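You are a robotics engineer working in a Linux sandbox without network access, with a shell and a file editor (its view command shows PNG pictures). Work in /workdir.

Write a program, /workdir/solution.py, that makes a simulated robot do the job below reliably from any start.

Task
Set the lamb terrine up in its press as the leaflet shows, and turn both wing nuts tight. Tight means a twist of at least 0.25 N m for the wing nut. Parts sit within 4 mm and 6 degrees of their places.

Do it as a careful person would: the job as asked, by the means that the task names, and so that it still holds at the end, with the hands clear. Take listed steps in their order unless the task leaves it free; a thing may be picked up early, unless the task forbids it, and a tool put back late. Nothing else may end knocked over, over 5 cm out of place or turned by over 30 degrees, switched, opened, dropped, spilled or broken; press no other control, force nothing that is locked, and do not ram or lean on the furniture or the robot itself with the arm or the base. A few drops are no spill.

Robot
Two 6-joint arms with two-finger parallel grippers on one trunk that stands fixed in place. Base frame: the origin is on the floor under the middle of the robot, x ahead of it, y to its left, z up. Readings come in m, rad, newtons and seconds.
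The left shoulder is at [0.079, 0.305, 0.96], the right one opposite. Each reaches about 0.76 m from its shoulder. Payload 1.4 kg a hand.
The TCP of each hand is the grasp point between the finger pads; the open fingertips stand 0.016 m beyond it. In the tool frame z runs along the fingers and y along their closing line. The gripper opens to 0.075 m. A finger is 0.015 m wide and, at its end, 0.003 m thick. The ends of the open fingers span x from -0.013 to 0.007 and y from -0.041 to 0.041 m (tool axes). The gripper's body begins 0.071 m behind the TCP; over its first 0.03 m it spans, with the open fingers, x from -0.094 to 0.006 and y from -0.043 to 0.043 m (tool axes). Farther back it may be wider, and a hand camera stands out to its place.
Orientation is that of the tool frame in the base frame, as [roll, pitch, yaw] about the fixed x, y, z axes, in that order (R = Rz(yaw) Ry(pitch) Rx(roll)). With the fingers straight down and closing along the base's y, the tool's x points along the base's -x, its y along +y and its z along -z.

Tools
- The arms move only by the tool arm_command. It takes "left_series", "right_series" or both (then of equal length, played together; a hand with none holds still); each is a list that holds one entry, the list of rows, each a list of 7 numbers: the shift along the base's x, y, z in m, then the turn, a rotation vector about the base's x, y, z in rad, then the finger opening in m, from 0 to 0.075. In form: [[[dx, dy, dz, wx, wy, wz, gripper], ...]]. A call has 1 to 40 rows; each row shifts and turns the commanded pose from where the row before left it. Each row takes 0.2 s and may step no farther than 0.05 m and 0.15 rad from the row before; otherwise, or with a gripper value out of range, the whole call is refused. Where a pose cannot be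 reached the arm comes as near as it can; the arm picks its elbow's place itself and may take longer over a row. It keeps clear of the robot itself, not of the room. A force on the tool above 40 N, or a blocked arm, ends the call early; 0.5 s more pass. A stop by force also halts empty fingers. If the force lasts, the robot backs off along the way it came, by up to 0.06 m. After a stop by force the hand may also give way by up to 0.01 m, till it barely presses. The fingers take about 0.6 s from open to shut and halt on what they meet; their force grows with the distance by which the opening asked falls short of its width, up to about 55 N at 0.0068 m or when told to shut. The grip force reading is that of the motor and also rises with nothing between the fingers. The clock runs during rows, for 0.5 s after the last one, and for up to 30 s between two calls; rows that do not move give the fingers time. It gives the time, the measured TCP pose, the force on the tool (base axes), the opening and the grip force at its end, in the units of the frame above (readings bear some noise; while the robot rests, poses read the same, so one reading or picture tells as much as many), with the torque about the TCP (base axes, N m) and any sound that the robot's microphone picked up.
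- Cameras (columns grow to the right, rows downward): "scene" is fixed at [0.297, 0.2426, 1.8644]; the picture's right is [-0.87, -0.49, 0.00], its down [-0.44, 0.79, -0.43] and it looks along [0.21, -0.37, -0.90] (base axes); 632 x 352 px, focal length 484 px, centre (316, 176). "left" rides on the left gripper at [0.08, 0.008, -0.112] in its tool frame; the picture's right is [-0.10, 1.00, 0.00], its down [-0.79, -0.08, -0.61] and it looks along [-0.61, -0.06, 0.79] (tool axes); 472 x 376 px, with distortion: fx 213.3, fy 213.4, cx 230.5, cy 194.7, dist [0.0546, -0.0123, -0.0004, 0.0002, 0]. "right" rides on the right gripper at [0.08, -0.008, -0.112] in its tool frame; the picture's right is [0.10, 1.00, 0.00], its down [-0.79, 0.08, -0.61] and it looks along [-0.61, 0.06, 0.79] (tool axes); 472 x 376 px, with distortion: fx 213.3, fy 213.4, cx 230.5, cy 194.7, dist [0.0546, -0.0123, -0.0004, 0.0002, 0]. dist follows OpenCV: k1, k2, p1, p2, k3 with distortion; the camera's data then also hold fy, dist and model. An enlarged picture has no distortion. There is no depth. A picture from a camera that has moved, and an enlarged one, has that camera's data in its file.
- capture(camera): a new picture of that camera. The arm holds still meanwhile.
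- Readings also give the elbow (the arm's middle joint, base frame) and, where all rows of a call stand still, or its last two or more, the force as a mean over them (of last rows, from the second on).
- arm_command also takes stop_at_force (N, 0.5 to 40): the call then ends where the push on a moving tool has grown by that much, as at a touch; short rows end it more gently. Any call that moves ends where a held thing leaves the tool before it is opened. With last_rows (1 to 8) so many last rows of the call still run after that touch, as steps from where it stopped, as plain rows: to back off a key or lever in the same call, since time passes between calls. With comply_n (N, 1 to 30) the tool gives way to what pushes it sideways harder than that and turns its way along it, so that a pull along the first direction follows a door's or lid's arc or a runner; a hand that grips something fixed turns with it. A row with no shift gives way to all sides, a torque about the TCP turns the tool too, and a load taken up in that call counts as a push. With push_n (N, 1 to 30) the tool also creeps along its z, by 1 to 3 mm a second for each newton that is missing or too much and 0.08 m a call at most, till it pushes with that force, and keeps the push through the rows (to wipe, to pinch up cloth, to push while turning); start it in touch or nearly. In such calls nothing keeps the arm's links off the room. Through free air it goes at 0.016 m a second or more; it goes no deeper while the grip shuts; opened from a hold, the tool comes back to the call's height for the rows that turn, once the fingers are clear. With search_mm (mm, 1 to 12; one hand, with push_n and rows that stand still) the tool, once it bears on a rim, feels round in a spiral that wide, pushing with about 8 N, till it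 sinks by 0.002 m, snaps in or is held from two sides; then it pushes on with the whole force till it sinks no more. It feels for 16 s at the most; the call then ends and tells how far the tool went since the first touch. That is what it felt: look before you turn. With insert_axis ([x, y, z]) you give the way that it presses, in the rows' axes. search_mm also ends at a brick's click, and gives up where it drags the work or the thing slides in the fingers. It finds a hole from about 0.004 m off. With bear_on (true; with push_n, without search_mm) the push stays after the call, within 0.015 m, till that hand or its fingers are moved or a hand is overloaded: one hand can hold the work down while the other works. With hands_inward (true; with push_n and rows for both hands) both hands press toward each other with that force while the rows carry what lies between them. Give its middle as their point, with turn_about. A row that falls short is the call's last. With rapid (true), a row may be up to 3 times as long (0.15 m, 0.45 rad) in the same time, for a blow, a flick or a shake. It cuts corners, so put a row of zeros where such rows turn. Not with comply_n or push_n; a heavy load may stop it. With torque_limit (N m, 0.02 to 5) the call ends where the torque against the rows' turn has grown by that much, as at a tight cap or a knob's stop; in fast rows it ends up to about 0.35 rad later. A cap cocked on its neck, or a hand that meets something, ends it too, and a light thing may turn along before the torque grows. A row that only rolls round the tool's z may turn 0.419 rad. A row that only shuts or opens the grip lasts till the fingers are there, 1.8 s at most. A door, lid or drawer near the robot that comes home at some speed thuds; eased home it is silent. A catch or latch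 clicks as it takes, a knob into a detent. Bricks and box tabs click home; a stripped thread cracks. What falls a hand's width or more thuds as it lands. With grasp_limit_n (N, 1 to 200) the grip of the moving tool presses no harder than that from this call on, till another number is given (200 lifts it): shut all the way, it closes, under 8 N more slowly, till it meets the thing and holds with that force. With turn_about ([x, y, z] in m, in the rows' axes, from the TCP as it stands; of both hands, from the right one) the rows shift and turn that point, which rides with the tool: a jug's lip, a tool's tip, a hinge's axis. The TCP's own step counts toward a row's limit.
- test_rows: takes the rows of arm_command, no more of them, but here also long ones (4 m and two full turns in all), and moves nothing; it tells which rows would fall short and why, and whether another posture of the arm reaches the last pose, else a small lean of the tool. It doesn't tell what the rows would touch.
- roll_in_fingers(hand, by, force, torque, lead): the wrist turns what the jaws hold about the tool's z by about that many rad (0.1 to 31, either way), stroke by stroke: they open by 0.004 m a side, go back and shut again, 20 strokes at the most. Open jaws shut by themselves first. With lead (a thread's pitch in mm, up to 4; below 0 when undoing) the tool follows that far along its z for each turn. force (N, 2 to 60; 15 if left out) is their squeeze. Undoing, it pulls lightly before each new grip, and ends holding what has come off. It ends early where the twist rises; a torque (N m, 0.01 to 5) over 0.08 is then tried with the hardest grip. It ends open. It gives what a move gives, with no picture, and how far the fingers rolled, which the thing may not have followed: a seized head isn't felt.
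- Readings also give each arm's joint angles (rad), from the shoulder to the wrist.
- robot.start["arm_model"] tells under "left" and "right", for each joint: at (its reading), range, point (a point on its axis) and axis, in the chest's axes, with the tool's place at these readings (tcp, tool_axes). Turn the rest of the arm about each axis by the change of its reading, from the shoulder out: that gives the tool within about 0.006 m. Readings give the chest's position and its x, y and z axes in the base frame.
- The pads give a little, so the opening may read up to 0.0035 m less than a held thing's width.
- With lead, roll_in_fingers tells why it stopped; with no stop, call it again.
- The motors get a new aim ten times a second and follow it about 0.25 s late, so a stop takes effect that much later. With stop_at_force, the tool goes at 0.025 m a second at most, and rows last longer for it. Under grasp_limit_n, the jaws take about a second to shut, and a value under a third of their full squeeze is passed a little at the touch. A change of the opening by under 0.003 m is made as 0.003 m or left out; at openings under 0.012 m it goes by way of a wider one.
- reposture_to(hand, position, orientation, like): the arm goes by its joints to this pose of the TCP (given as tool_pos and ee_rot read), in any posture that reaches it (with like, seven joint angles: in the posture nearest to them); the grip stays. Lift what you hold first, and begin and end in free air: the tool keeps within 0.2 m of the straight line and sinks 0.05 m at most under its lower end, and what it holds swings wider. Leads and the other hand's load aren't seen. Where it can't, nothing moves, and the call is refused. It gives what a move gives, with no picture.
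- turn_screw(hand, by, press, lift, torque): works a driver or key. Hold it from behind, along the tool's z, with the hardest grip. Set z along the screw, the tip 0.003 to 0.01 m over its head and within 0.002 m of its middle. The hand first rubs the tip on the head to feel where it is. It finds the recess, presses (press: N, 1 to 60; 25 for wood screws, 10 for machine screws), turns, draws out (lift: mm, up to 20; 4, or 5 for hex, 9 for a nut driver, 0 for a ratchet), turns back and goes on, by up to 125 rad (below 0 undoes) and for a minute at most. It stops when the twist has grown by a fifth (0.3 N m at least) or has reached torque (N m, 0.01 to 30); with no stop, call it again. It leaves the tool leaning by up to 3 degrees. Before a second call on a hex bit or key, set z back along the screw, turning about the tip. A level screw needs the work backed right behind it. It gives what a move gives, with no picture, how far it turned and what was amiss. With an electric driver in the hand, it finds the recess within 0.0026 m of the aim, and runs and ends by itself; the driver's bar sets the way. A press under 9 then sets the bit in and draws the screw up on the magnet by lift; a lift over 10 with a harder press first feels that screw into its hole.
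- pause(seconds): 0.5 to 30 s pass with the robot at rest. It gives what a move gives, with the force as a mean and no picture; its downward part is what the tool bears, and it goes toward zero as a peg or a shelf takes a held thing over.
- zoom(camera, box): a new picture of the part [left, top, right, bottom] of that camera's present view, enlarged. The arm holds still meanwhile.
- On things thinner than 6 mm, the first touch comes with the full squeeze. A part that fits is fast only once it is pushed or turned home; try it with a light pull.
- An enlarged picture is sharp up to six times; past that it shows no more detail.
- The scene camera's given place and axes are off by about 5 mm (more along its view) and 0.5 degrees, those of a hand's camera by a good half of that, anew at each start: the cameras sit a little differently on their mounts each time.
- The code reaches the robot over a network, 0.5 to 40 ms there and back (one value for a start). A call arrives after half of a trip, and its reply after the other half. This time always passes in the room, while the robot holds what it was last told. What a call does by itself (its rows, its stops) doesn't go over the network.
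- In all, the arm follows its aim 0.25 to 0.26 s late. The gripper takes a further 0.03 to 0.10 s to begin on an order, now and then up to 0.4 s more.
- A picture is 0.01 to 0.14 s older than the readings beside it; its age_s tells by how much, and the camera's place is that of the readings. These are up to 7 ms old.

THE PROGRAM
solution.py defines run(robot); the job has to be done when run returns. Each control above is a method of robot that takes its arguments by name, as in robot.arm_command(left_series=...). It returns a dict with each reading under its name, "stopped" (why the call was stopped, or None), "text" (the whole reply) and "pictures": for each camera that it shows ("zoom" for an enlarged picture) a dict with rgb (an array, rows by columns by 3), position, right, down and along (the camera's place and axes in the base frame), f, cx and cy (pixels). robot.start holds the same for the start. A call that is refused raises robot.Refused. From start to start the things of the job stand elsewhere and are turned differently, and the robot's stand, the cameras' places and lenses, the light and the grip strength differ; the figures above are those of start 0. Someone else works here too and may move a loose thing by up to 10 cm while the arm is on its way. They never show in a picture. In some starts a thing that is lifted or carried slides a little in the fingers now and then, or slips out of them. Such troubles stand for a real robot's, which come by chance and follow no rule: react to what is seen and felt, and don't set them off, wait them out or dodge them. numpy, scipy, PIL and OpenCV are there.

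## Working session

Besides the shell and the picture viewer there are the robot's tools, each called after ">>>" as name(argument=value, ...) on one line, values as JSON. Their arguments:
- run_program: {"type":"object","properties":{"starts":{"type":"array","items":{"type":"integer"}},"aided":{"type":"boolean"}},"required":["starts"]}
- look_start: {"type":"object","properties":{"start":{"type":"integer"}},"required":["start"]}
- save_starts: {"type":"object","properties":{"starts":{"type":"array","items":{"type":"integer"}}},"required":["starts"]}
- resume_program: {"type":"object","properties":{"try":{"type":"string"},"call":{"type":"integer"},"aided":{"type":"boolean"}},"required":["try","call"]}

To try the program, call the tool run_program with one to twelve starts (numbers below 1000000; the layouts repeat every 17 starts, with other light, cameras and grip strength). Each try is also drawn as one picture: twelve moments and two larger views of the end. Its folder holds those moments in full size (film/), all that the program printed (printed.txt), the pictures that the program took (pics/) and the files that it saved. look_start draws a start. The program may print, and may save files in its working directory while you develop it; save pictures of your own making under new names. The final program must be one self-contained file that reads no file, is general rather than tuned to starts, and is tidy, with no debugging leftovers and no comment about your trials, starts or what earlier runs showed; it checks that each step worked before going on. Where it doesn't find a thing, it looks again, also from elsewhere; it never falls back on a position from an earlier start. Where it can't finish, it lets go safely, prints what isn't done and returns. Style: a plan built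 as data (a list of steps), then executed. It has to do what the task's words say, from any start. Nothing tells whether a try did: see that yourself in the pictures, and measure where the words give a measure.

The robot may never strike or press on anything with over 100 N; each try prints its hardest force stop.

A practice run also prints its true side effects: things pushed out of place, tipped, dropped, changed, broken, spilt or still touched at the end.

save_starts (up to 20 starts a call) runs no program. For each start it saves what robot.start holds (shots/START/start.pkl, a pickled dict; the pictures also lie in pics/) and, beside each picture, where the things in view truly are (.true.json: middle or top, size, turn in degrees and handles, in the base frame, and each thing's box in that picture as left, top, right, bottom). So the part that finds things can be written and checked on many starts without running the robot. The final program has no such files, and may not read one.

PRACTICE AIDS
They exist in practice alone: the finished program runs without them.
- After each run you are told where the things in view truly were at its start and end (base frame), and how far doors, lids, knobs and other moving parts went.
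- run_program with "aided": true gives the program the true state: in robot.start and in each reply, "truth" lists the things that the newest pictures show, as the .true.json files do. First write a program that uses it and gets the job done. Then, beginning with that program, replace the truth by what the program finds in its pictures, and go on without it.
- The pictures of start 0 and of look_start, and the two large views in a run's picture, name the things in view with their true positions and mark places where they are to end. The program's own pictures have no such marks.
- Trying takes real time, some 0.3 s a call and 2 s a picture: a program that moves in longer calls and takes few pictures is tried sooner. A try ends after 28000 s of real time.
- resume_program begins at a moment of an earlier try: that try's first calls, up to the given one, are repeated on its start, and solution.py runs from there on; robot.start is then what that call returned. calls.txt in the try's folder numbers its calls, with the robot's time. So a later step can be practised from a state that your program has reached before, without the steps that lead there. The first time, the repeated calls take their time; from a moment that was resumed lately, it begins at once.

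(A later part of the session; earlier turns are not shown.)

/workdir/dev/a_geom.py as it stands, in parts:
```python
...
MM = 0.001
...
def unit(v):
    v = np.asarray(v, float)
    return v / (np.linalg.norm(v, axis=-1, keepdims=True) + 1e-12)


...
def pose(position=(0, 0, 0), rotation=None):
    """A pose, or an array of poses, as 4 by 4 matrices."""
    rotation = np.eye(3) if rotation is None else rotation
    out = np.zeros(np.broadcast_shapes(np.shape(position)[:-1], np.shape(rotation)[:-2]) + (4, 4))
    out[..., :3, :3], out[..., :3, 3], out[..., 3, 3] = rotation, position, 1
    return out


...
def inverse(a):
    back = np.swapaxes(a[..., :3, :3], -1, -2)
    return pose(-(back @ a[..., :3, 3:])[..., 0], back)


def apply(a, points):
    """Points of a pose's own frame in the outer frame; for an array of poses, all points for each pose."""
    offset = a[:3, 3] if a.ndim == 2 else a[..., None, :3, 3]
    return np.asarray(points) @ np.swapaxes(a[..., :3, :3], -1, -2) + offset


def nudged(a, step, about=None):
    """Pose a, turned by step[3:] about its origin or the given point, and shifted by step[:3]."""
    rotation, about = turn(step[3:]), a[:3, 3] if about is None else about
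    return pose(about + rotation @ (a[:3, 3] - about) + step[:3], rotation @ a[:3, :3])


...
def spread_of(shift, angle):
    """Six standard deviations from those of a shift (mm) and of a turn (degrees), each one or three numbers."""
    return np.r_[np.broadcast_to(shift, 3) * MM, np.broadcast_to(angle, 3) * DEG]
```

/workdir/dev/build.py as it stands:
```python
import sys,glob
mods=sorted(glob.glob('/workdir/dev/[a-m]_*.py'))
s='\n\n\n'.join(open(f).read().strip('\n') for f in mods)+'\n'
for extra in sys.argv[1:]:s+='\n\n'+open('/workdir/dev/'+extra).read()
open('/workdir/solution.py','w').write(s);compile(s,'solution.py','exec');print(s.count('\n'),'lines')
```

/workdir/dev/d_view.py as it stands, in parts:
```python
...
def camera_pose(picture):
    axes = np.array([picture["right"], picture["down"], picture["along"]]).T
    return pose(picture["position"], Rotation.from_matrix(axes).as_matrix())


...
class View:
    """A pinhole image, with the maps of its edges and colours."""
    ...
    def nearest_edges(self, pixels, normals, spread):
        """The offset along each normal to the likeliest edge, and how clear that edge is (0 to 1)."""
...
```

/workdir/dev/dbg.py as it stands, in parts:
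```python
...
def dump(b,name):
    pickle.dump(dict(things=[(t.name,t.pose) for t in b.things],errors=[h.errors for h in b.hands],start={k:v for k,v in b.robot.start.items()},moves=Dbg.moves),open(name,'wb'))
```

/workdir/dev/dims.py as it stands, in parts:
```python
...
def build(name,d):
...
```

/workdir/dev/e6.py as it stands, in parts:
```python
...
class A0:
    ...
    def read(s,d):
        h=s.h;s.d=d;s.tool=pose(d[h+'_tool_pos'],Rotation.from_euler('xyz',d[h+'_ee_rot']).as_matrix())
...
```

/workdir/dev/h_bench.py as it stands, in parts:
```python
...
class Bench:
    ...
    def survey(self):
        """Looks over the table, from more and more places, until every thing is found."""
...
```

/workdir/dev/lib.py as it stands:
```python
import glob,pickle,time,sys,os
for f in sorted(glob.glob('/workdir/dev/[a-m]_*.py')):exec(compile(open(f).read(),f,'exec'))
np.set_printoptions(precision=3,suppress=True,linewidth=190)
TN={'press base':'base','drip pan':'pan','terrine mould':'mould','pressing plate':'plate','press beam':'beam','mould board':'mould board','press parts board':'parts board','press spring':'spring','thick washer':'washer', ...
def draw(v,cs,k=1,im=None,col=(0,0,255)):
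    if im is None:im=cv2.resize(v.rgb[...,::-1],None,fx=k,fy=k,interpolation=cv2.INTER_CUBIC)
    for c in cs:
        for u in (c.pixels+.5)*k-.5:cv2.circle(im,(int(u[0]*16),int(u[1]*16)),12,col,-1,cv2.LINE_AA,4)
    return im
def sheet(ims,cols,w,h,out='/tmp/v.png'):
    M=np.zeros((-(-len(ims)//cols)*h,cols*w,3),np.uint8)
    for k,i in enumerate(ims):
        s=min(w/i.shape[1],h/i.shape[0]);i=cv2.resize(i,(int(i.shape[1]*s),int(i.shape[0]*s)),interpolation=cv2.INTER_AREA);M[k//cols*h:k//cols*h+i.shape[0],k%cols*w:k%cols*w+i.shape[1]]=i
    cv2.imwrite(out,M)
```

```bash
cd /workdir
ls runs/009_start29; cat runs/009_start29/log.txt | cut -c1-260; for s in 30 31 32 33; do echo == $s; cut -c1-200 runs/009_start$s/log.txt | grep -v "see [1-3] \|board"; done; head -c 600 runs/009_start29/printed.txt
```

```text
calls.txt
film
film.png
log.txt
pics
printed.txt
see001.jpg
see002.jpg
see003.jpg
see004.jpg
see005.jpg
see006.jpg
see007.jpg
see008.jpg
solution.py
state.pkl
  12    10    16   see 1 scene f1934 z-1.0 
  12    10    85   see 2 scene f1934 z2.4 mould_b 0.88 parts_b 0.92 base 0.70 mould 0.97 pan 0.71 plate 0.84 beam 0.87 spring 0.93 spring 0.86 nut 0.98 nut 0.91 washer 0.98 washer 0.97
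  14    45   111   see 3 left f228 z4.0 mould_b 0.72 parts_b 0.74 base 0.77 mould 0.77 pan 0.71 plate 0.59 beam 0.67 spring 0.54 spring 0.75 nut 0.68 nut 0.74 washer 0.71 washer 0.69
  16    47   114   see 4 left f640 z2.5 *fingers 0.63 mould_b 0.91 parts_b 0.80 base 0.78 pan 0.64 plate 0.82 beam 0.77 spring 0.76 spring 0.44
  18    49   117   see 5 left f427 z4.4 *fingers 0.59 mould_b 0.93 parts_b 0.88 base 0.71 mould 0.95 pan 0.67 plate 0.81 beam 0.61 spring 0.66 spring 0.81
  21    59   127   see 6 right f228 z2.8 mould_b 0.81 parts_b 0.86 base 0.79 mould 0.84 pan 0.72 plate 0.93 beam 0.78 spring 0.53 nut 0.83 nut 0.83 washer 0.96 washer 0.96
  23    61   129   see 7 right f640 z3.5 *fingers 0.81 mould_b 0.96 parts_b 0.96 base 0.66 plate 0.97 beam 0.92 spring 0.81 spring 0.84 nut 0.39 washer 0.89 washer 0.91
  25    63   131   see 8 right f419 z3.3 *fingers 0.92 mould_b 0.96 parts_b 0.95 base 0.74 pan 0.69 plate 0.98 beam 0.91 spring 0.68 nut 0.86 nut 0.93 washer 0.92 washer 0.92
  27    68   137 mould board [371.65 178.64 734.92]  doubt [np.float64(8.0), np.float64(8.6)]
  27    68   137 parts board [ 367.58 -121.89  742.68]  doubt [np.float64(8.6), np.float64(7.5)]
  27    68   137 base [588.46  52.49 816.49] (6 1 0|0/0) doubt [np.float64(8.4), np.float64(8.1)]
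  27    68   137 mould [312.83 224.65 770.16] (8 5 0|0/0) doubt [np.float64(7.7), np.float64(8.9)]
  27    68   137 pan [426.85 218.06 747.77] (7 3 -0|0/0) doubt [np.float64(8.1), np.float64(8.9)]
  27    68   137 plate [370.72  76.71 758.  ] (6 4 0|0/0) doubt [np.float64(8.0), np.float64(8.1)]
  27    68   137 beam [ 436.14 -122.59  747.8 ] (3 2 -0|0/0) doubt [np.float64(8.7), np.float64(7.4)]
  27    68   137 spring [371.49 -12.62 755.2 ] (4 3 0|0/0) doubt [np.float64(8.2), np.float64(7.7)]
  27    68   137 spring [427.08  25.58 744.97] (5 3 -0|0/0) doubt [np.float64(8.3), np.float64(7.9)]
  27    68   137 nut [296.18 -96.25 747.51] (3 4 -0|91/90) doubt [np.float64(8.5), np.float64(7.6)]
  27    68   137 nut [ 310.45 -239.48  747.4 ] (1 4 -1|90/90) doubt [np.float64(9.2), np.float64(7.4)]
  27    68   137 washer [ 367.54 -156.69  749.59] (3 3 1|0/0) doubt [np.float64(8.7), np.float64(7.4)]
  27    68   137 washer [ 366.65 -216.74  749.6 ] (2 3 1|0/0) doubt [np.float64(9.0), np.float64(7.4)]
  27    68   137 left [-0.36 -0.64  0.28 -3.08  2.16 -0.43] [-1.82 -0.95  1.69 -5.51 -2.72  8.2 ]
  27    68   137 right [ 0.58  0.69 -0.45 -0.13 -1.66 -1.49] [-2.02  1.93  2.99  0.31 -5.97  1.66]
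== 30
  18    47   128   see 4 left f640 z3.1 *fingers 0.90 mould_b 0.97 parts_b 0.91 base 0.76 mould 0.91 pan 0.69 plate 0.86 beam 0.95 spring 0.75 spring 0.63
  20    49   131   see 5 left f416 z2.6 *fingers 0.90 mould_b 0.83 parts_b 0.94 base 0.79 mould 0.93 pan 0.72 plate 0.80 beam 0.92 spring 0.76 spring 0.67 nut 0.81 washer 0.88
  23    59   143   see 6 right f228 z1.9 mould_b 0.73 parts_b 0.77 base 0.67 mould 0.73 pan 0.71 plate 0.84 beam 0.91 spring 0.48 nut 0.67 nut 0.78 washer 0.95 washer 0.93
  25    61   146   see 7 right f651 z3.4 *fingers 0.94 mould_b 0.97 parts_b 0.95 base 0.64 plate 0.95 beam 0.81 nut 0.75 nut 0.88 washer 0.80 washer 0.86
  27    63   148   see 8 right f432 z3.1 *fingers 0.87 mould_b 0.95 parts_b 0.94 base 0.63 pan 0.61 plate 0.95 beam 0.88 spring 0.72 nut 0.77 nut 0.83 washer 0.90 washer 0.86
  29    68   155 base [637.57  80.51 816.24] (8 1 0|0/0) doubt [np.float64(8.8), np.float64(9.1)]
  29    68   155 mould [353.55 227.82 770.07] (5 2 0|0/0) doubt [np.float64(7.4), np.float64(9.4)]
  29    68   155 pan [467.59 222.82 747.86] (4 2 -0|0/0) doubt [np.float64(7.9), np.float64(9.5)]
  29    68   155 plate [414.1   80.78 757.99] (5 2 -0|0/0) doubt [np.float64(8.0), np.float64(8.8)]
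  29    68   155 beam [ 488.24 -123.99  748.23] (5 1 0|0/0) doubt [np.float64(9.1), np.float64(8.1)]
  29    68   155 spring [517.25 108.09 754.98] (5 1 -0|1/0) doubt [np.float64(8.3), np.float64(9.0)]
  29    68   155 spring [514.89  27.27 744.22] (5 1 0|76/70) doubt [np.float64(8.6), np.float64(8.7)]
  29    68   155 nut [ 532.36 -117.26  736.85] (5 1 -1|92/90) doubt [np.float64(9.2), np.float64(8.2)]
  29    68   155 nut [372.02 -74.52 747.53] (5 0 -0|90/90) doubt [np.float64(8.5), np.float64(8.3)]
  29    68   155 washer [ 420.2  -159.03  749.67] (5 1 1|0/0) doubt [np.float64(9.0), np.float64(8.1)]
  29    68   155 washer [ 420.34 -219.17  749.47] (5 1 0|0/0) doubt [np.float64(9.4), np.float64(8.1)]
  29    68   155 left [-0.23 -0.44  0.23 -0.88  0.19 -0.22] [-2.31  0.98  2.45  2.47 -0.77 -2.95]
  29    68   155 right [-0.45 -0.12  0.31 -0.63  0.44  0.51] [ 0.17 -0.71 -1.28  0.99 -1.22 -1.74]
== 31
  13    47   110   see 4 left f630 z4.5 *fingers 0.87 mould_b 0.95 parts_b 0.91 base 0.75 mould 0.91 pan 0.69 plate 0.84 beam 0.93
  15    49   111   see 5 left f429 z3.7 *fingers 0.88 mould_b 0.91 parts_b 0.95 base 0.78 mould 0.88 pan 0.69 plate 0.74 beam 0.93 spring 0.36 spring 0.53 nut 0.80 washer 0.86 washer 0.52
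  18    59   122   see 6 right f228 z3.5 mould_b 0.72 parts_b 0.78 base 0.61 mould 0.74 pan 0.76 plate 0.82 beam 0.94 spring 0.17 nut 0.82 nut 0.85 washer 0.95 washer 0.86
  20    61   125   see 7 right f646 z3.3 *fingers 0.90 mould_b 0.90 parts_b 0.96 plate 0.97 beam 0.91 spring 0.33 spring 0.20 nut 0.90 nut 0.88 washer 0.83 washer 0.85
  22    63   128   see 8 right f448 z3.5 *fingers 0.93 mould_b 0.98 parts_b 0.97 base 0.75 plate 0.96 beam 0.96 spring 0.32 nut 0.86 nut 0.86 washer 0.90 washer 0.81
  24    68   133 base [702.39 161.8  816.95] (18 -1 1|0/0) doubt [np.float64(8.6), np.float64(9.1)]
  24    68   133 mould [422.95 223.33 770.22] (18 3 0|0/0) doubt [np.float64(7.5), np.float64(8.6)]
  24    68   133 pan [537.02 214.94 747.69] (17 -0 -0|0/0) doubt [np.float64(8.0), np.float64(9.0)]
  24    68   133 plate [479.92  75.09 757.84] (15 2 -0|0/0) doubt [np.float64(7.8), np.float64(8.0)]
  24    68   133 beam [ 544.33 -125.23  747.84] (11 -0 -0|0/0) doubt [np.float64(8.6), np.float64(7.4)]
  24    68   133 spring [610.13 -39.04 740.61] (14 3 -4|74/0) doubt [np.float64(8.7), np.float64(8.0)]
  24    68   133 spring [480.39  29.17 744.81] (13 1 1|0/66) doubt [np.float64(7.9), np.float64(7.8)]
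  24    68   133 nut [ 434.79 -238.12  747.69] (9 2 -0|89/90) doubt [np.float64(8.6), np.float64(6.7)]
  24    68   133 nut [396.28 -97.35 748.4 ] (11 3 0|92/90) doubt [np.float64(7.9), np.float64(7.0)]
  24    68   133 washer [ 475.42 -158.43  749.77] (10 2 1|0/0) doubt [np.float64(8.4), np.float64(7.1)]
  24    68   133 washer [ 474.41 -218.7   749.65] (9 1 1|2/0) doubt [np.float64(8.7), np.float64(6.9)]
  24    68   133 left [ 1.1  -0.76  0.11 -2.57 -0.03  1.68] [ 0.6   2.14  0.22 -4.27 -2.16 -0.11]
  24    68   133 right [-0.45  1.92 -2.02  1.67 -1.78 -0.91] [ 2.7   1.03 -4.37  0.06  0.23 -0.45]
== 32
  17    48   129   see 4 left f646 z2.1 *fingers 0.86 mould_b 0.81 mould 0.88 pan 0.71 plate 0.78
  19    50   131   see 5 left f427 z3.2 *fingers 0.89 mould_b 0.86 parts_b 0.95 base 0.80 mould 0.87 pan 0.69 plate 0.97
  22    60   142   see 6 right f228 z3.4 mould_b 0.77 parts_b 0.87 base 0.74 mould 0.69 pan 0.67 plate 0.83 beam 0.86 spring 0.74 spring 0.59 nut 0.76 nut 0.81 washer 0.55 washer 0.70
  24    62   145   see 7 right f656 z4.7 *fingers 0.87 mould_b 0.92 parts_b 0.96 base 0.77 mould 0.90 pan 0.74 plate 0.85 beam 0.85 spring 0.70 spring 0.80
  26    64   147   see 8 right f433 z3.0 *fingers 0.82 mould_b 0.90 parts_b 0.97 base 0.78 mould 0.88 pan 0.70 plate 0.83 beam 0.90 spring 0.84 spring 0.81 nut 0.85 washer 0.78
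  28    69   153 base [ 683.9  -126.44  816.69] (10 4 1|0/0) doubt [np.float64(8.1), np.float64(8.0)]
  28    69   153 mould [417.02  69.9  770.08] (6 3 0|0/0) doubt [np.float64(7.3), np.float64(7.4)]
  28    69   153 pan [592.36  99.61 746.  ] (4 5 -1|5/6) doubt [np.float64(7.4), np.float64(8.4)]
  28    69   153 plate [481.12 -75.94 757.89] (7 3 -0|0/0) doubt [np.float64(7.7), np.float64(7.1)]
  28    69   153 beam [ 542.48 -281.35  747.84] (9 3 -0|0/0) doubt [np.float64(8.7), np.float64(7.3)]
  28    69   153 spring [ 500.88 -228.51  755.01] (9 2 0|1/0) doubt [np.float64(8.4), np.float64(7.1)]
  28    69   153 spring [ 462.87 -148.68  755.31] (8 2 0|1/0) doubt [np.float64(8.0), np.float64(6.9)]
  28    69   153 nut [ 420.99 -384.53  747.8 ] (10 1 -0|91/90) doubt [np.float64(9.3), np.float64(7.0)]
  28    69   153 nut [ 413.5  -270.08  747.41] (8 2 -1|91/90) doubt [np.float64(8.7), np.float64(6.8)]
  28    69   153 washer [ 474.67 -316.76  749.53] (10 2 1|0/0) doubt [np.float64(8.9), np.float64(7.1)]
  28    69   153 washer [ 475.34 -376.99  749.15] (10 2 0|3/0) doubt [np.float64(9.3), np.float64(7.2)]
  28    69   153 left [ 0.49  0.86 -1.03  1.35  1.74 -0.38] [-0.89 -1.15 -1.48 -1.2  -1.21 -0.15]
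  28    69   153 right [ 1.2  -1.09  0.6  -2.98  0.86  1.11] [-0.01  0.98 -0.92  0.28 -4.54 -2.11]
== 33
  19    47   118   see 4 left f658 z3.4 *fingers 0.87 mould_b 0.98 parts_b 0.92 base 0.63 mould 0.93 pan 0.65 plate 0.84 beam 0.91 spring 0.74 spring 0.74 nut 0.81
  21    48   120   see 5 left f432 z4.5 *fingers 0.90 mould_b 0.96 parts_b 0.97 base 0.68 mould 0.96 pan 0.69 plate 0.84 beam 0.86 spring 0.81 spring 0.80 nut 0.67 washer 0.91 washer 0.83
  24    59   131   see 6 right f228 z4.1 mould_b 0.69 parts_b 0.87 base 0.65 mould 0.71 pan 0.69 plate 0.85 beam 0.79 spring 0.69 nut 0.77 nut 0.96 washer 0.95 washer 0.95
  26    61   134   see 7 right f654 z3.4 *fingers 0.86 mould_b 0.90 parts_b 0.95 base 0.80 plate 0.95 beam 0.81 nut 0.81 washer 0.89 washer 0.84
  28    62   136   see 8 right f436 z4.0 *fingers 0.86 mould_b 0.96 parts_b 0.94 base 0.73 plate 0.97 beam 0.88 spring 0.76 spring 0.43 nut 0.73 nut 0.98 washer 0.91 washer 0.89
  30    68   142 base [622.62 116.05 816.33] (-4 -1 0|0/0) doubt [np.float64(7.6), np.float64(8.9)]
  30    68   142 mould [350.08 270.16 770.15] (-5 0 0|0/0) doubt [np.float64(7.1), np.float64(8.9)]
  30    68   142 pan [465.09 264.55 747.65] (-5 -0 -0|0/0) doubt [np.float64(7.2), np.float64(9.2)]
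  30    68   142 plate [409.95 122.98 757.95] (-5 -0 -0|0/0) doubt [np.float64(7.3), np.float64(8.1)]
  30    68   142 beam [292.35  47.15 743.9 ] (-6 0 -1|30/31) doubt [np.float64(7.6), np.float64(8.0)]
  30    68   142 spring [473.83  33.8  755.57] (-5 -0 1|0/0) doubt [np.float64(7.7), np.float64(8.1)]
  30    68   142 spring [539.25  90.13 737.11] (-5 0 -2|87/90) doubt [np.float64(7.6), np.float64(8.7)]
  30    68   142 nut [359.9   14.76 747.7 ] (-5 -0 -0|91/90) doubt [np.float64(7.7), np.float64(7.9)]
  30    68   142 nut [ 296.95 -178.55  738.  ] (-5 -1 0|92/90) doubt [np.float64(8.6), np.float64(7.7)]
  30    68   142 washer [ 409.91 -110.23  749.67] (-5 -0 1|0/0) doubt [np.float64(8.3), np.float64(7.8)]
  30    68   142 washer [ 409.95 -170.6   749.58] (-5 -1 1|1/0) doubt [np.float64(8.6), np.float64(7.8)]
  30    68   142 left [-1.09 -0.75  0.43  0.74  0.48 -1.27] [ 0.72 -2.23 -3.02  1.14  2.28  1.62]
  30    68   142 right [-0.1   0.19  0.26  1.22 -0.53 -0.05] [ 2.03 -0.93 -0.27  1.2  -2.65  0.55]
```

```bash
cd /workdir/runs/009_start31; python - <<'E'
import cv2,numpy as np
a=cv2.imread('see002.jpg');print(a.shape)
b=cv2.imread('see008.jpg');c=cv2.imread('see004.jpg')
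a=cv2.resize(a,None,fx=.74,fy=.74,interpolation=cv2.INTER_AREA)
M=np.zeros((a.shape[0]+752,1888,3),np.uint8);M[:a.shape[0],:a.shape[1]]=a;M[a.shape[0]:,:b.shape[1]]=b[:752];M[a.shape[0]:,944:944+c.shape[1]]=c[:752,:944];cv2.imwrite('/tmp/v.png',M)
E
```

```text
(1408, 2528, 3)
```

View /tmp/v.png

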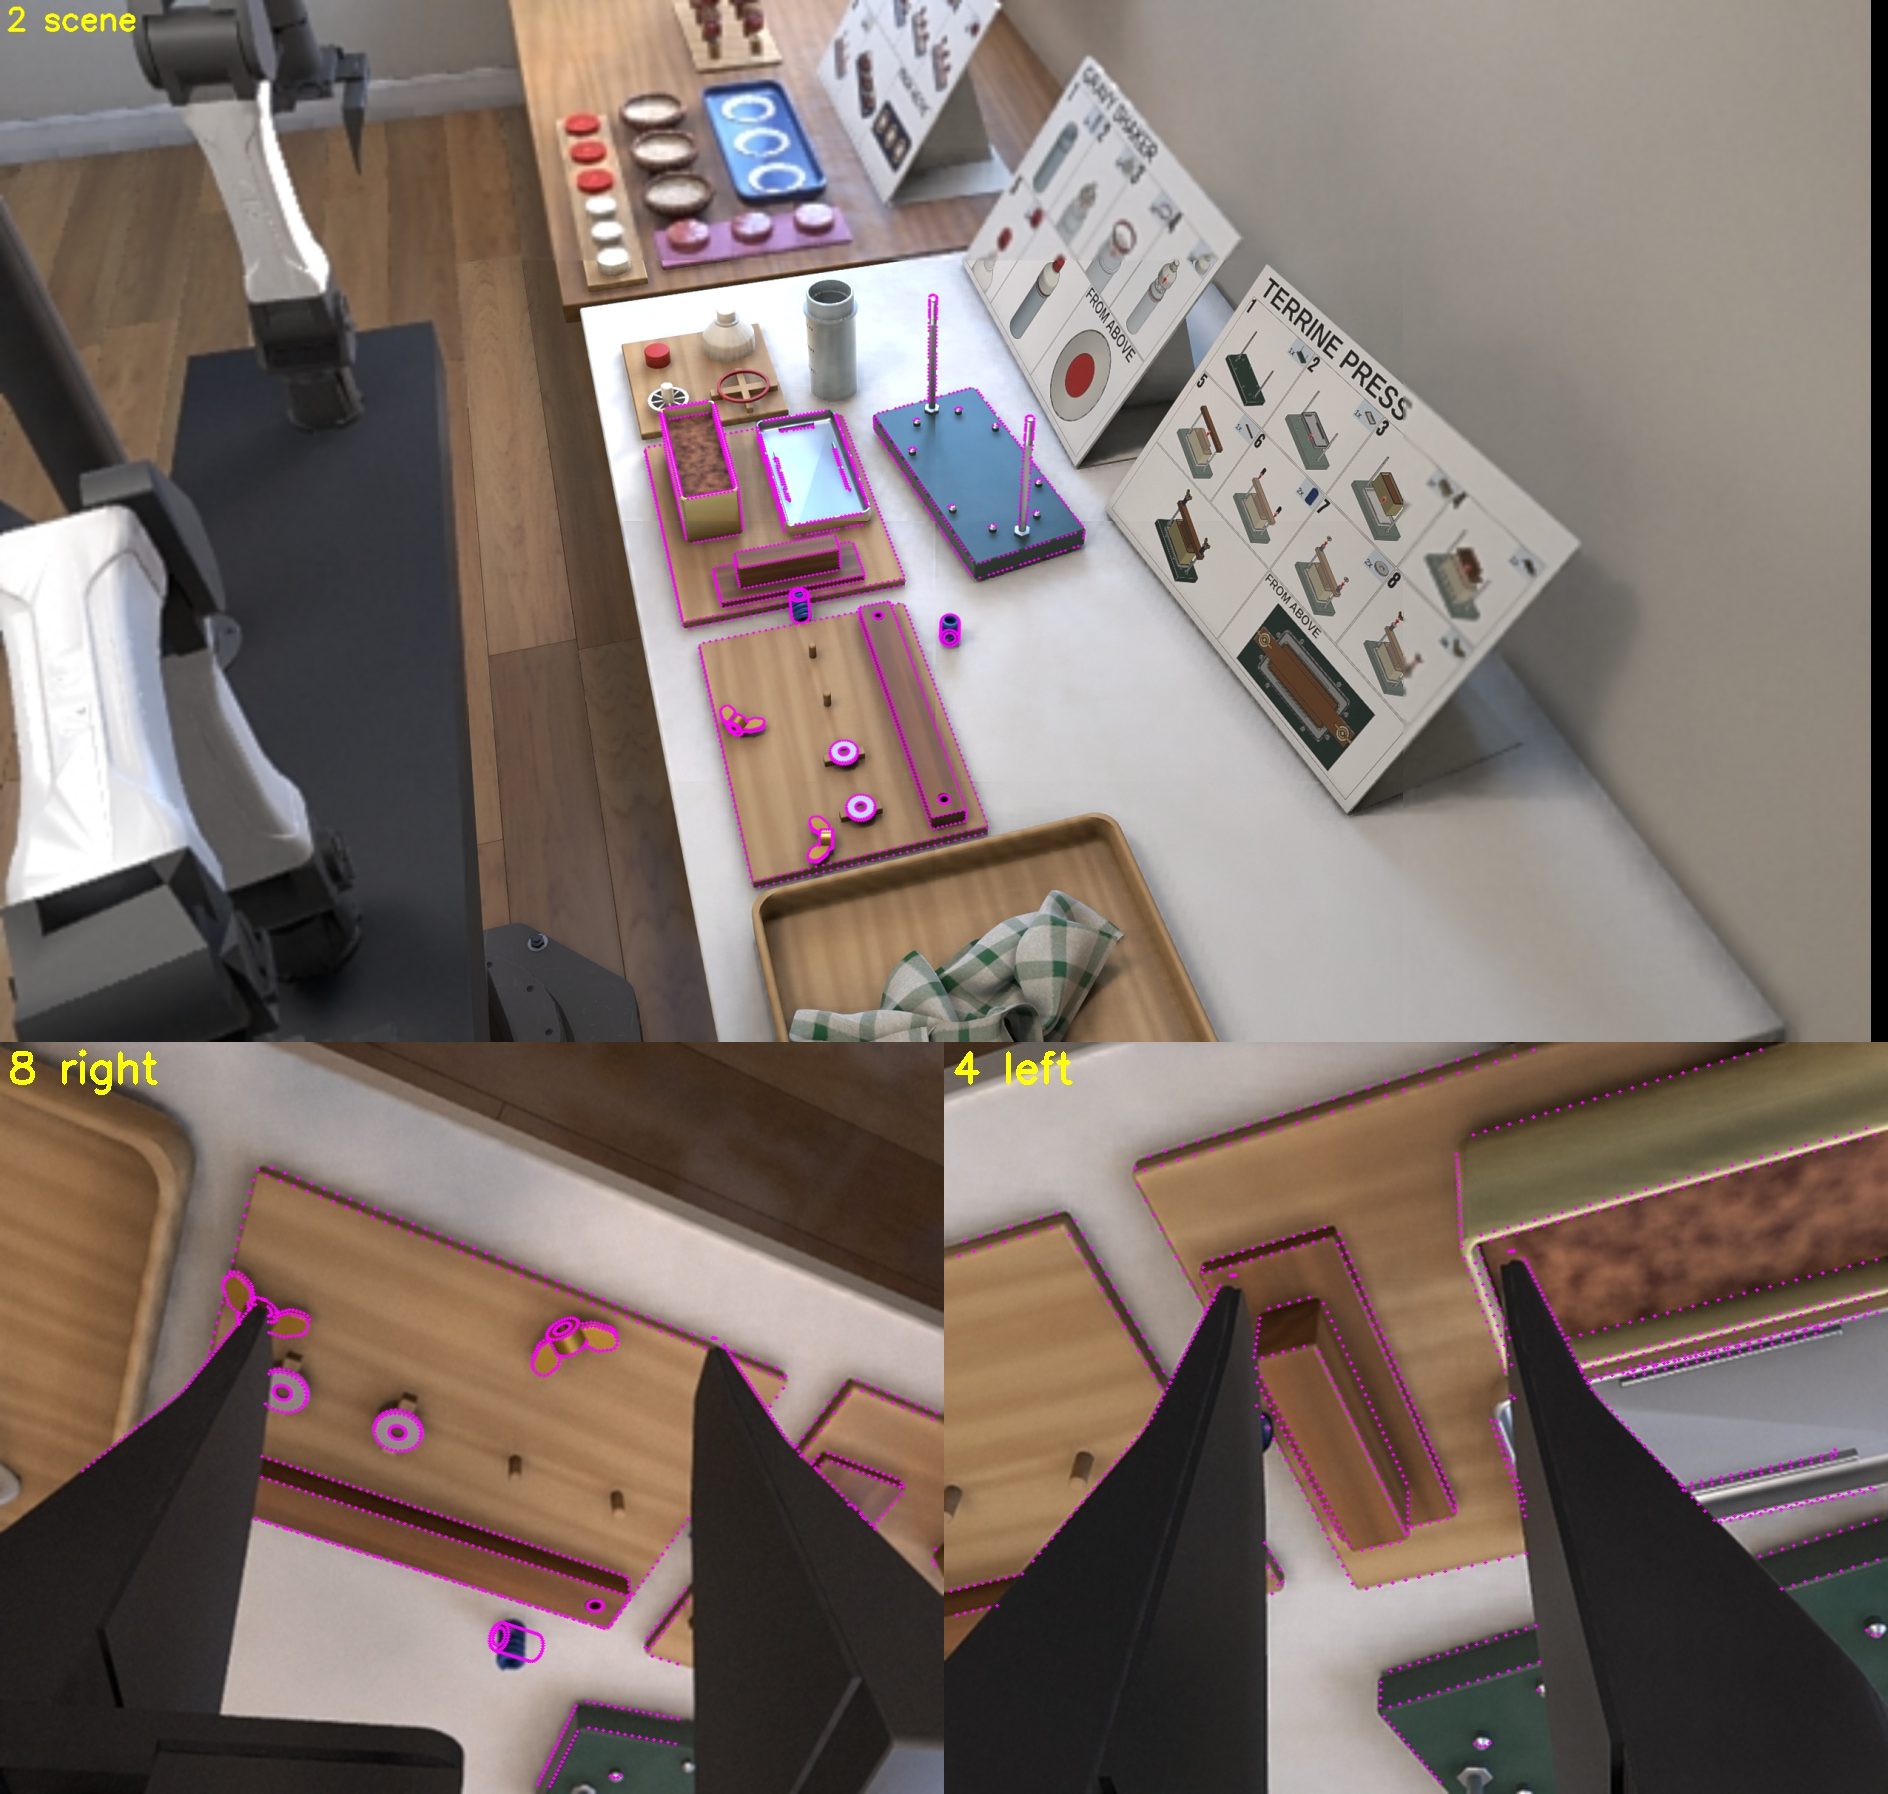

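```bash
cd /workdir/runs; python - <<'E'
exec(open('/workdir/dev/lib.py').read())
ims=[]
for s in range(29,34):
  for n in(4,7):
    a=cv2.imread(f'009_start{s}/see00{n}.jpg');ims.append(a[170:400,230:700])
sheet(ims,3,560,274)
E
```

```text
(no output)
```

View /tmp/v.png

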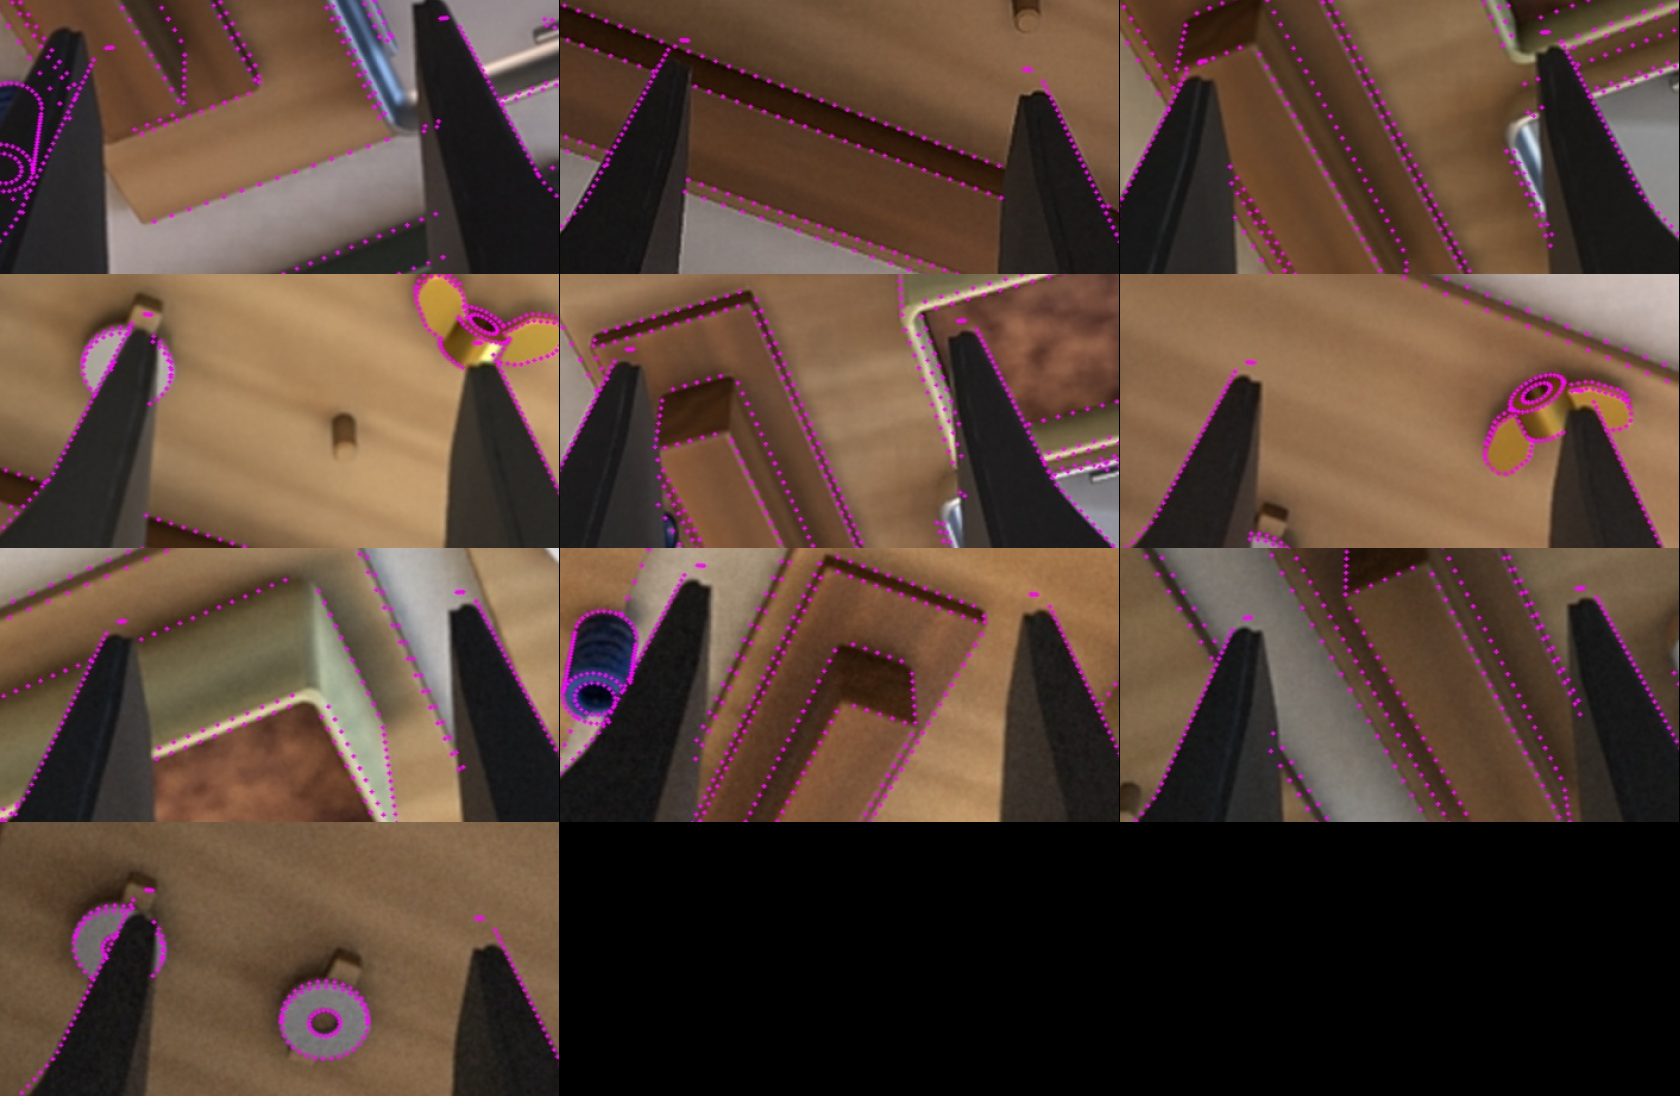

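```bash
cd /workdir/runs; ls 009_start29/pics | tr '\n' ' '; cat 009_start29/calls.txt | tr '\n' ';'; cat 009_start29/pics/$(ls 009_start29/pics | grep json | tail -3 | head -1) | tr -d ' \n' | cut -c1-600
cat > /tmp/fing.py <<'E'
exec(open('/workdir/dev/lib.py').read())
import json
from scipy.optimize import least_squares
# collect: (camera id, gap, rgb, f, centre, nominal camera pose in tool)
data=[]
def nominal(h):
    s=1 if h=='left' else -1
    D=pickle.load(open('/workdir/runs/008_start17/survey.pkl','rb'));hh,rep,wide,z=[x for x in D['hand'] if x[0]==h][0]
    T=pose(rep[h+'_tool_pos'],Rotation.from_euler('xyz',rep[h+'_ee_rot']).as_matrix());return inverse(T)@camera_pose(wide)
N={h:nominal(h) for h in('left','right')};print(N['left'],N['right'])
for s in range(29,34):
    fs=sorted(glob.glob(f'/workdir/runs/009_start{s}/pics/*zoom.png'))[-4:]
    for k,f in enumerate(fs):
        j=json.load(open(f[:-3]+'json'));h='left' if k<2 else 'right'
        data.append((f'{s}{h}',(.03,.075)[k%2],cv2.imread(f)[...,::-1],j['f'],np.array([j['cx'],j['cy']])-.5,N[h]))
pickle.dump(data,open('/tmp/fing.pkl','wb'))
sheet([cv2.convertScaleAbs(d[2][...,::-1],alpha=2.2) for d in data[4:8]],2,800,640)
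E
python /tmp/fing.py
```

```text
000_left.json 000_left.png 000_right.json 000_right.png 000_scene.json 000_scene.png 004_scene.json 004_scene.png 005_zoom.json 005_zoom.png 006_zoom.json 006_zoom.png 007_zoom.json 007_zoom.png 008_zoom.json 008_zoom.png 009_zoom.json 009_zoom.png 010_zoom.json 010_zoom.png 011_zoom.json 011_zoom.png 012_zoom.json 012_zoom.png 013_zoom.json 013_zoom.png 016_left.json 016_left.png 018_zoom.json 018_zoom.png 020_zoom.json 020_zoom.png 024_right.json 024_right.png 027_zoom.json 027_zoom.png 029_zoom.json 029_zoom.png 032_scene.json 032_scene.png 1 5.5 s arm_command;2 9.9 s arm_command;3 9.9 s capture;4 10.0 s zoom;5 10.0 s zoom;6 10.0 s zoom;7 10.1 s zoom;8 10.1 s zoom;9 10.1 s zoom;10 10.2 s zoom;11 10.2 s zoom;12 10.2 s zoom;13 44.6 s arm_command;14 44.7 s capture;15 46.7 s arm_command;16 46.7 s zoom;17 48.7 s arm_command;18 48.8 s zoom;19 54.0 s arm_command;20 58.9 s arm_command;21 58.9 s capture;22 60.8 s arm_command;23 60.8 s zoom;24 62.6 s arm_command;25 62.6 s zoom;26 67.9 s arm_command;27 67.9 s capture;{"position":[0.1951,-0.2005,1.1124],"right":[-0.3868,0.9221,-0.001],"down":[0.7285,0.3062,0.6128],"along":[0.5654,0.2363,-0.7902],"f":640.3,"cx":243.3,"cy":196.0,"age_s":0.017}
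[[-0.097 -0.787 -0.609  0.08 ]
 [ 0.995 -0.077 -0.059  0.007]
 [-0.    -0.612  0.791 -0.112]
 [ 0.     0.     0.     1.   ]] [[ 0.098 -0.787 -0.609  0.08 ]
 [ 0.995  0.078  0.059 -0.007]
 [ 0.001 -0.612  0.791 -0.112]
 [ 0.     0.     0.     1.   ]]
```

View /tmp/v.png

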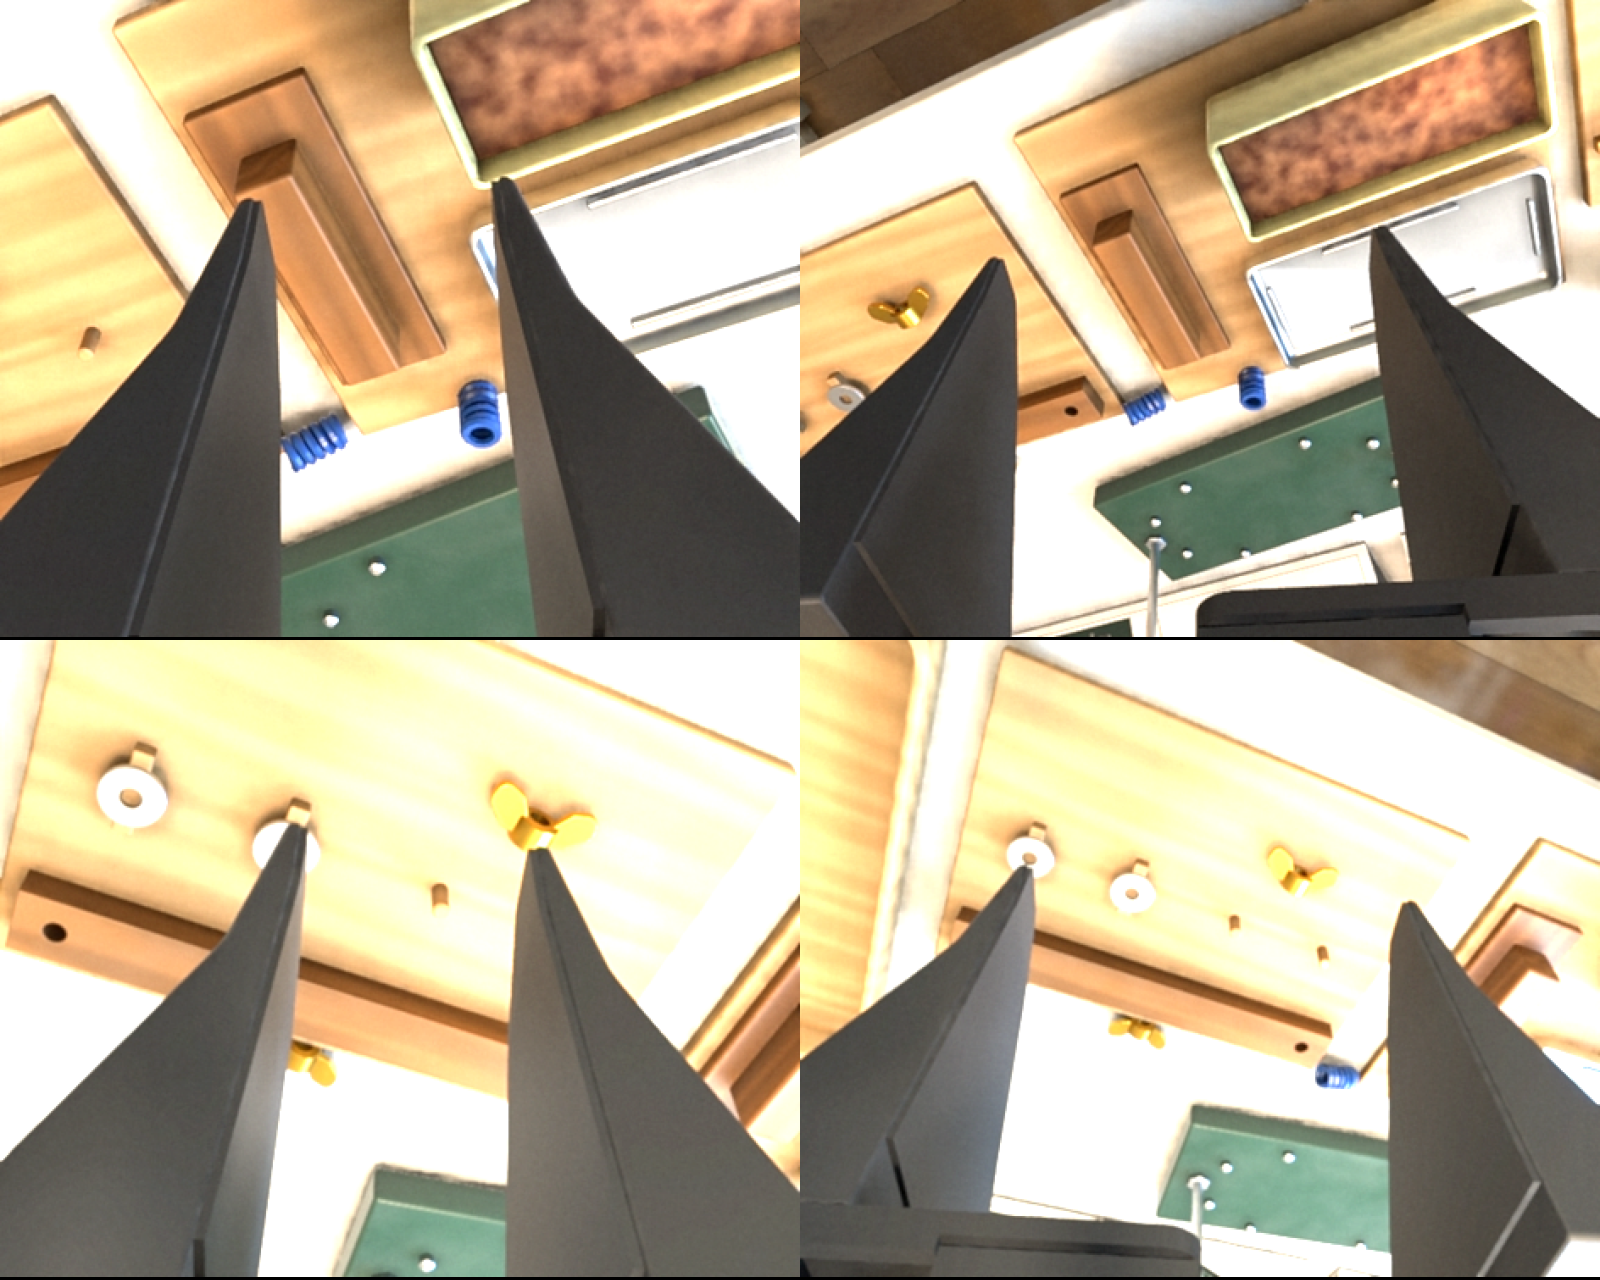

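```bash
cat > /tmp/fing2.py <<'E'
exec(open('/workdir/dev/lib.py').read())
from scipy.optimize import least_squares
data=pickle.load(open('/tmp/fing.pkl','rb'));ids=sorted({d[0] for d in data})
def verts(p):
    return np.array([[p[0],p[1],-30.5],[p[2],p[3],p[4]],[p[5],p[6],p[7]],[p[5],p[8],p[7]],[p[9],p[10],p[11]],[p[12],p[13],-5]])*MM
p0=np.array([6,14,6,6.4,-11,6,2.3,15,0,-5,0,15,-26,0.])
def proj(d,p,m,sg):
    V=verts(p)*[1,sg,1]+[0,sg*d[1]/2,0];X=apply(inverse(nudged(d[5],m*spread_of(2.5,.35))),V);return X[:,:2]/X[:,2:]*d[3]+d[4]
def dist(P,L):
    a,b=L[:-1],L[1:];t=np.clip(((P[:,None]-a)*(b-a)).sum(2)/((b-a)**2).sum(1),0,1);D=np.linalg.norm(P[:,None]-(a+t[...,None]*(b-a)),axis=2);k=D.argmin(1);return D.min(1),k,t[np.arange(len(P)),k]
pts=[]
for d in data:
    S=4;im=cv2.resize(d[2],None,fx=S,fy=S,interpolation=cv2.INTER_CUBIC).astype(float);g=im.mean(2);v=View(np.ascontiguousarray(d[2]),d[3],d[4])
    out=[]
    for sg in(1,-1):
        L=proj(d,p0,np.zeros(6),sg);c=((L[1]*2+L[4]+L[5])/4*S).astype(int);ref=np.median(im[c[1]-6:c[1]+6,c[0]-6:c[0]+6].reshape(-1,3),0)
        sat=np.log(im[...,0]+10)-np.log(im[...,1]+10);mask=((g<ref.mean()+28)&(abs(sat-np.log((ref[0]+10)/(ref[1]+10)))<.13)).astype(np.uint8)
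        mask=cv2.morphologyEx(mask,cv2.MORPH_OPEN,np.ones((5,5)));n,lab=cv2.connectedComponents(mask)
        C=max(cv2.findContours((lab==lab[c[1],c[0]]).astype(np.uint8),cv2.RETR_EXTERNAL,cv2.CHAIN_APPROX_NONE)[0],key=len)[:,0].astype(float)
        C=(C+.5)/S-.5;T=np.roll(C,-6,0)-np.roll(C,6,0);Nn=unit(T[:,::-1]*[1,-1]);C,Nn=C[::6],Nn[::6]
        off,cl=v.nearest_edges(C,Nn,1.0);C=(C+Nn*off[:,None])[cl>.9]
        D,k,t=dist(C,L);out.append(C[(D<28)&~((k==0)&(t<.15))&~((k==4)&(t>.85))])
    pts.append(out)
def res(x):
    p=x[:14];M=x[14:].reshape(-1,6);r=[M.ravel(),(p-p0)/8]
    for d,o in zip(data,pts):
        for sg,C in zip((1,-1),o):
            D=dist(C,proj(d,p,M[ids.index(d[0])],sg))[0] if len(C) else np.zeros(0);r.append(np.sqrt(np.log1p((D/SC)**2))*SC/.5*.5)
    return np.concatenate(r)
x=np.r_[p0,np.zeros(6*len(ids))]
for SC in(10,3,1,.6):x=least_squares(res,x,max_nfev=25).x
print(verts(x[:14])*1e3);print(x[14:].reshape(-1,6)*np.r_[[2.5]*3,[.35]*3])
ims=[]
for d,o in zip(data,pts):
    im=cv2.resize(d[2][...,::-1],None,fx=4,fy=4,interpolation=cv2.INTER_CUBIC)
    for sg,C in zip((1,-1),o):
        L=proj(d,x[:14],x[14:].reshape(-1,6)[ids.index(d[0])],sg);cv2.polylines(im,[((L+.5)*4*16).astype(np.int32)],False,(255,0,255),1,cv2.LINE_AA,4)
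        if len(C):print(d[0],d[1],len(C),'%.2f'%np.median(dist(C,L)[0]),end=' | ')
        c=(L[2]*4).astype(int);ims.append(im[max(0,c[1]-40):c[1]+260,max(0,c[0]-120):c[0]+120].copy())
sheet(ims[:24],8,200,250)
E
python /tmp/fing2.py
```

```text
[[  4.954  15.728 -30.5  ]
 [  4.742   7.862 -11.14 ]
 [  4.445   3.101  16.708]
 [  4.445   0.298  16.708]
 [ -6.893   0.3    16.861]
 [-25.965   0.328  -5.   ]]
[[-6.278  2.674  4.254  0.039 -0.063 -0.161]
 [-2.12   1.013  5.414 -0.092 -0.057  0.125]
 [-2.505  1.873  2.925  0.308 -0.029 -0.019]
 [ 1.312 -1.164 -0.58  -0.268  0.018 -0.144]
 [ 1.374  2.815 -1.166 -0.252 -0.069  0.039]
 [ 3.426  0.574 -4.224 -0.048  0.201 -0.184]
 [ 0.303 -0.01  -1.27  -0.109 -0.087 -0.119]
 [ 1.427  0.361 -0.589 -0.207 -0.134  0.155]
 [ 2.8   -3.934 -4.568 -0.344  0.108 -0.525]
 [ 0.82  -2.66   2.561 -0.029  0.206 -0.252]]
29left 0.03 216 0.33 | 29left 0.03 173 0.19 | 29left 0.075 203 0.20 | 29left 0.075 140 0.16 | 29right 0.03 195 0.42 | 29right 0.03 191 0.42 | 29right 0.075 157 0.51 | 29right 0.075 138 0.30 | 30left 0.03 198 0.23 | 30left 0.03 234 0.12 | 30left 0.075 225 0.37 | 30left 0.075 136 0.10 | 30right 0.03 187 0.33 | 30right 0.03 149 1.77 | 30right 0.075 129 0.59 | 30right 0.075 135 0.51 | 31left 0.03 183 0.45 | 31left 0.03 182 0.32 | 31left 0.075 135 0.18 | 31left 0.075 127 0.29 | 31right 0.03 190 0.19 | 31right 0.03 202 0.23 | 31right 0.075 141 0.29 | 31right 0.075 139 0.31 | 32left 0.03 203 0.81 | 32left 0.03 224 0.16 | 32left 0.075 121 0.21 | 32left 0.075 137 0.21 | 32right 0.03 204 0.31 | 32right 0.03 209 4.68 | 32right 0.075 147 0.53 | 32right 0.075 141 0.38 | 33left 0.03 242 2.28 | 33left 0.03 232 0.42 | 33left 0.075 144 0.16 | 33left 0.075 144 0.24 | 33right 0.03 183 1.17 | 33right 0.03 228 0.73 | 33right 0.075 142 0.45 | 33right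 0.075 151 0.40 | 
```

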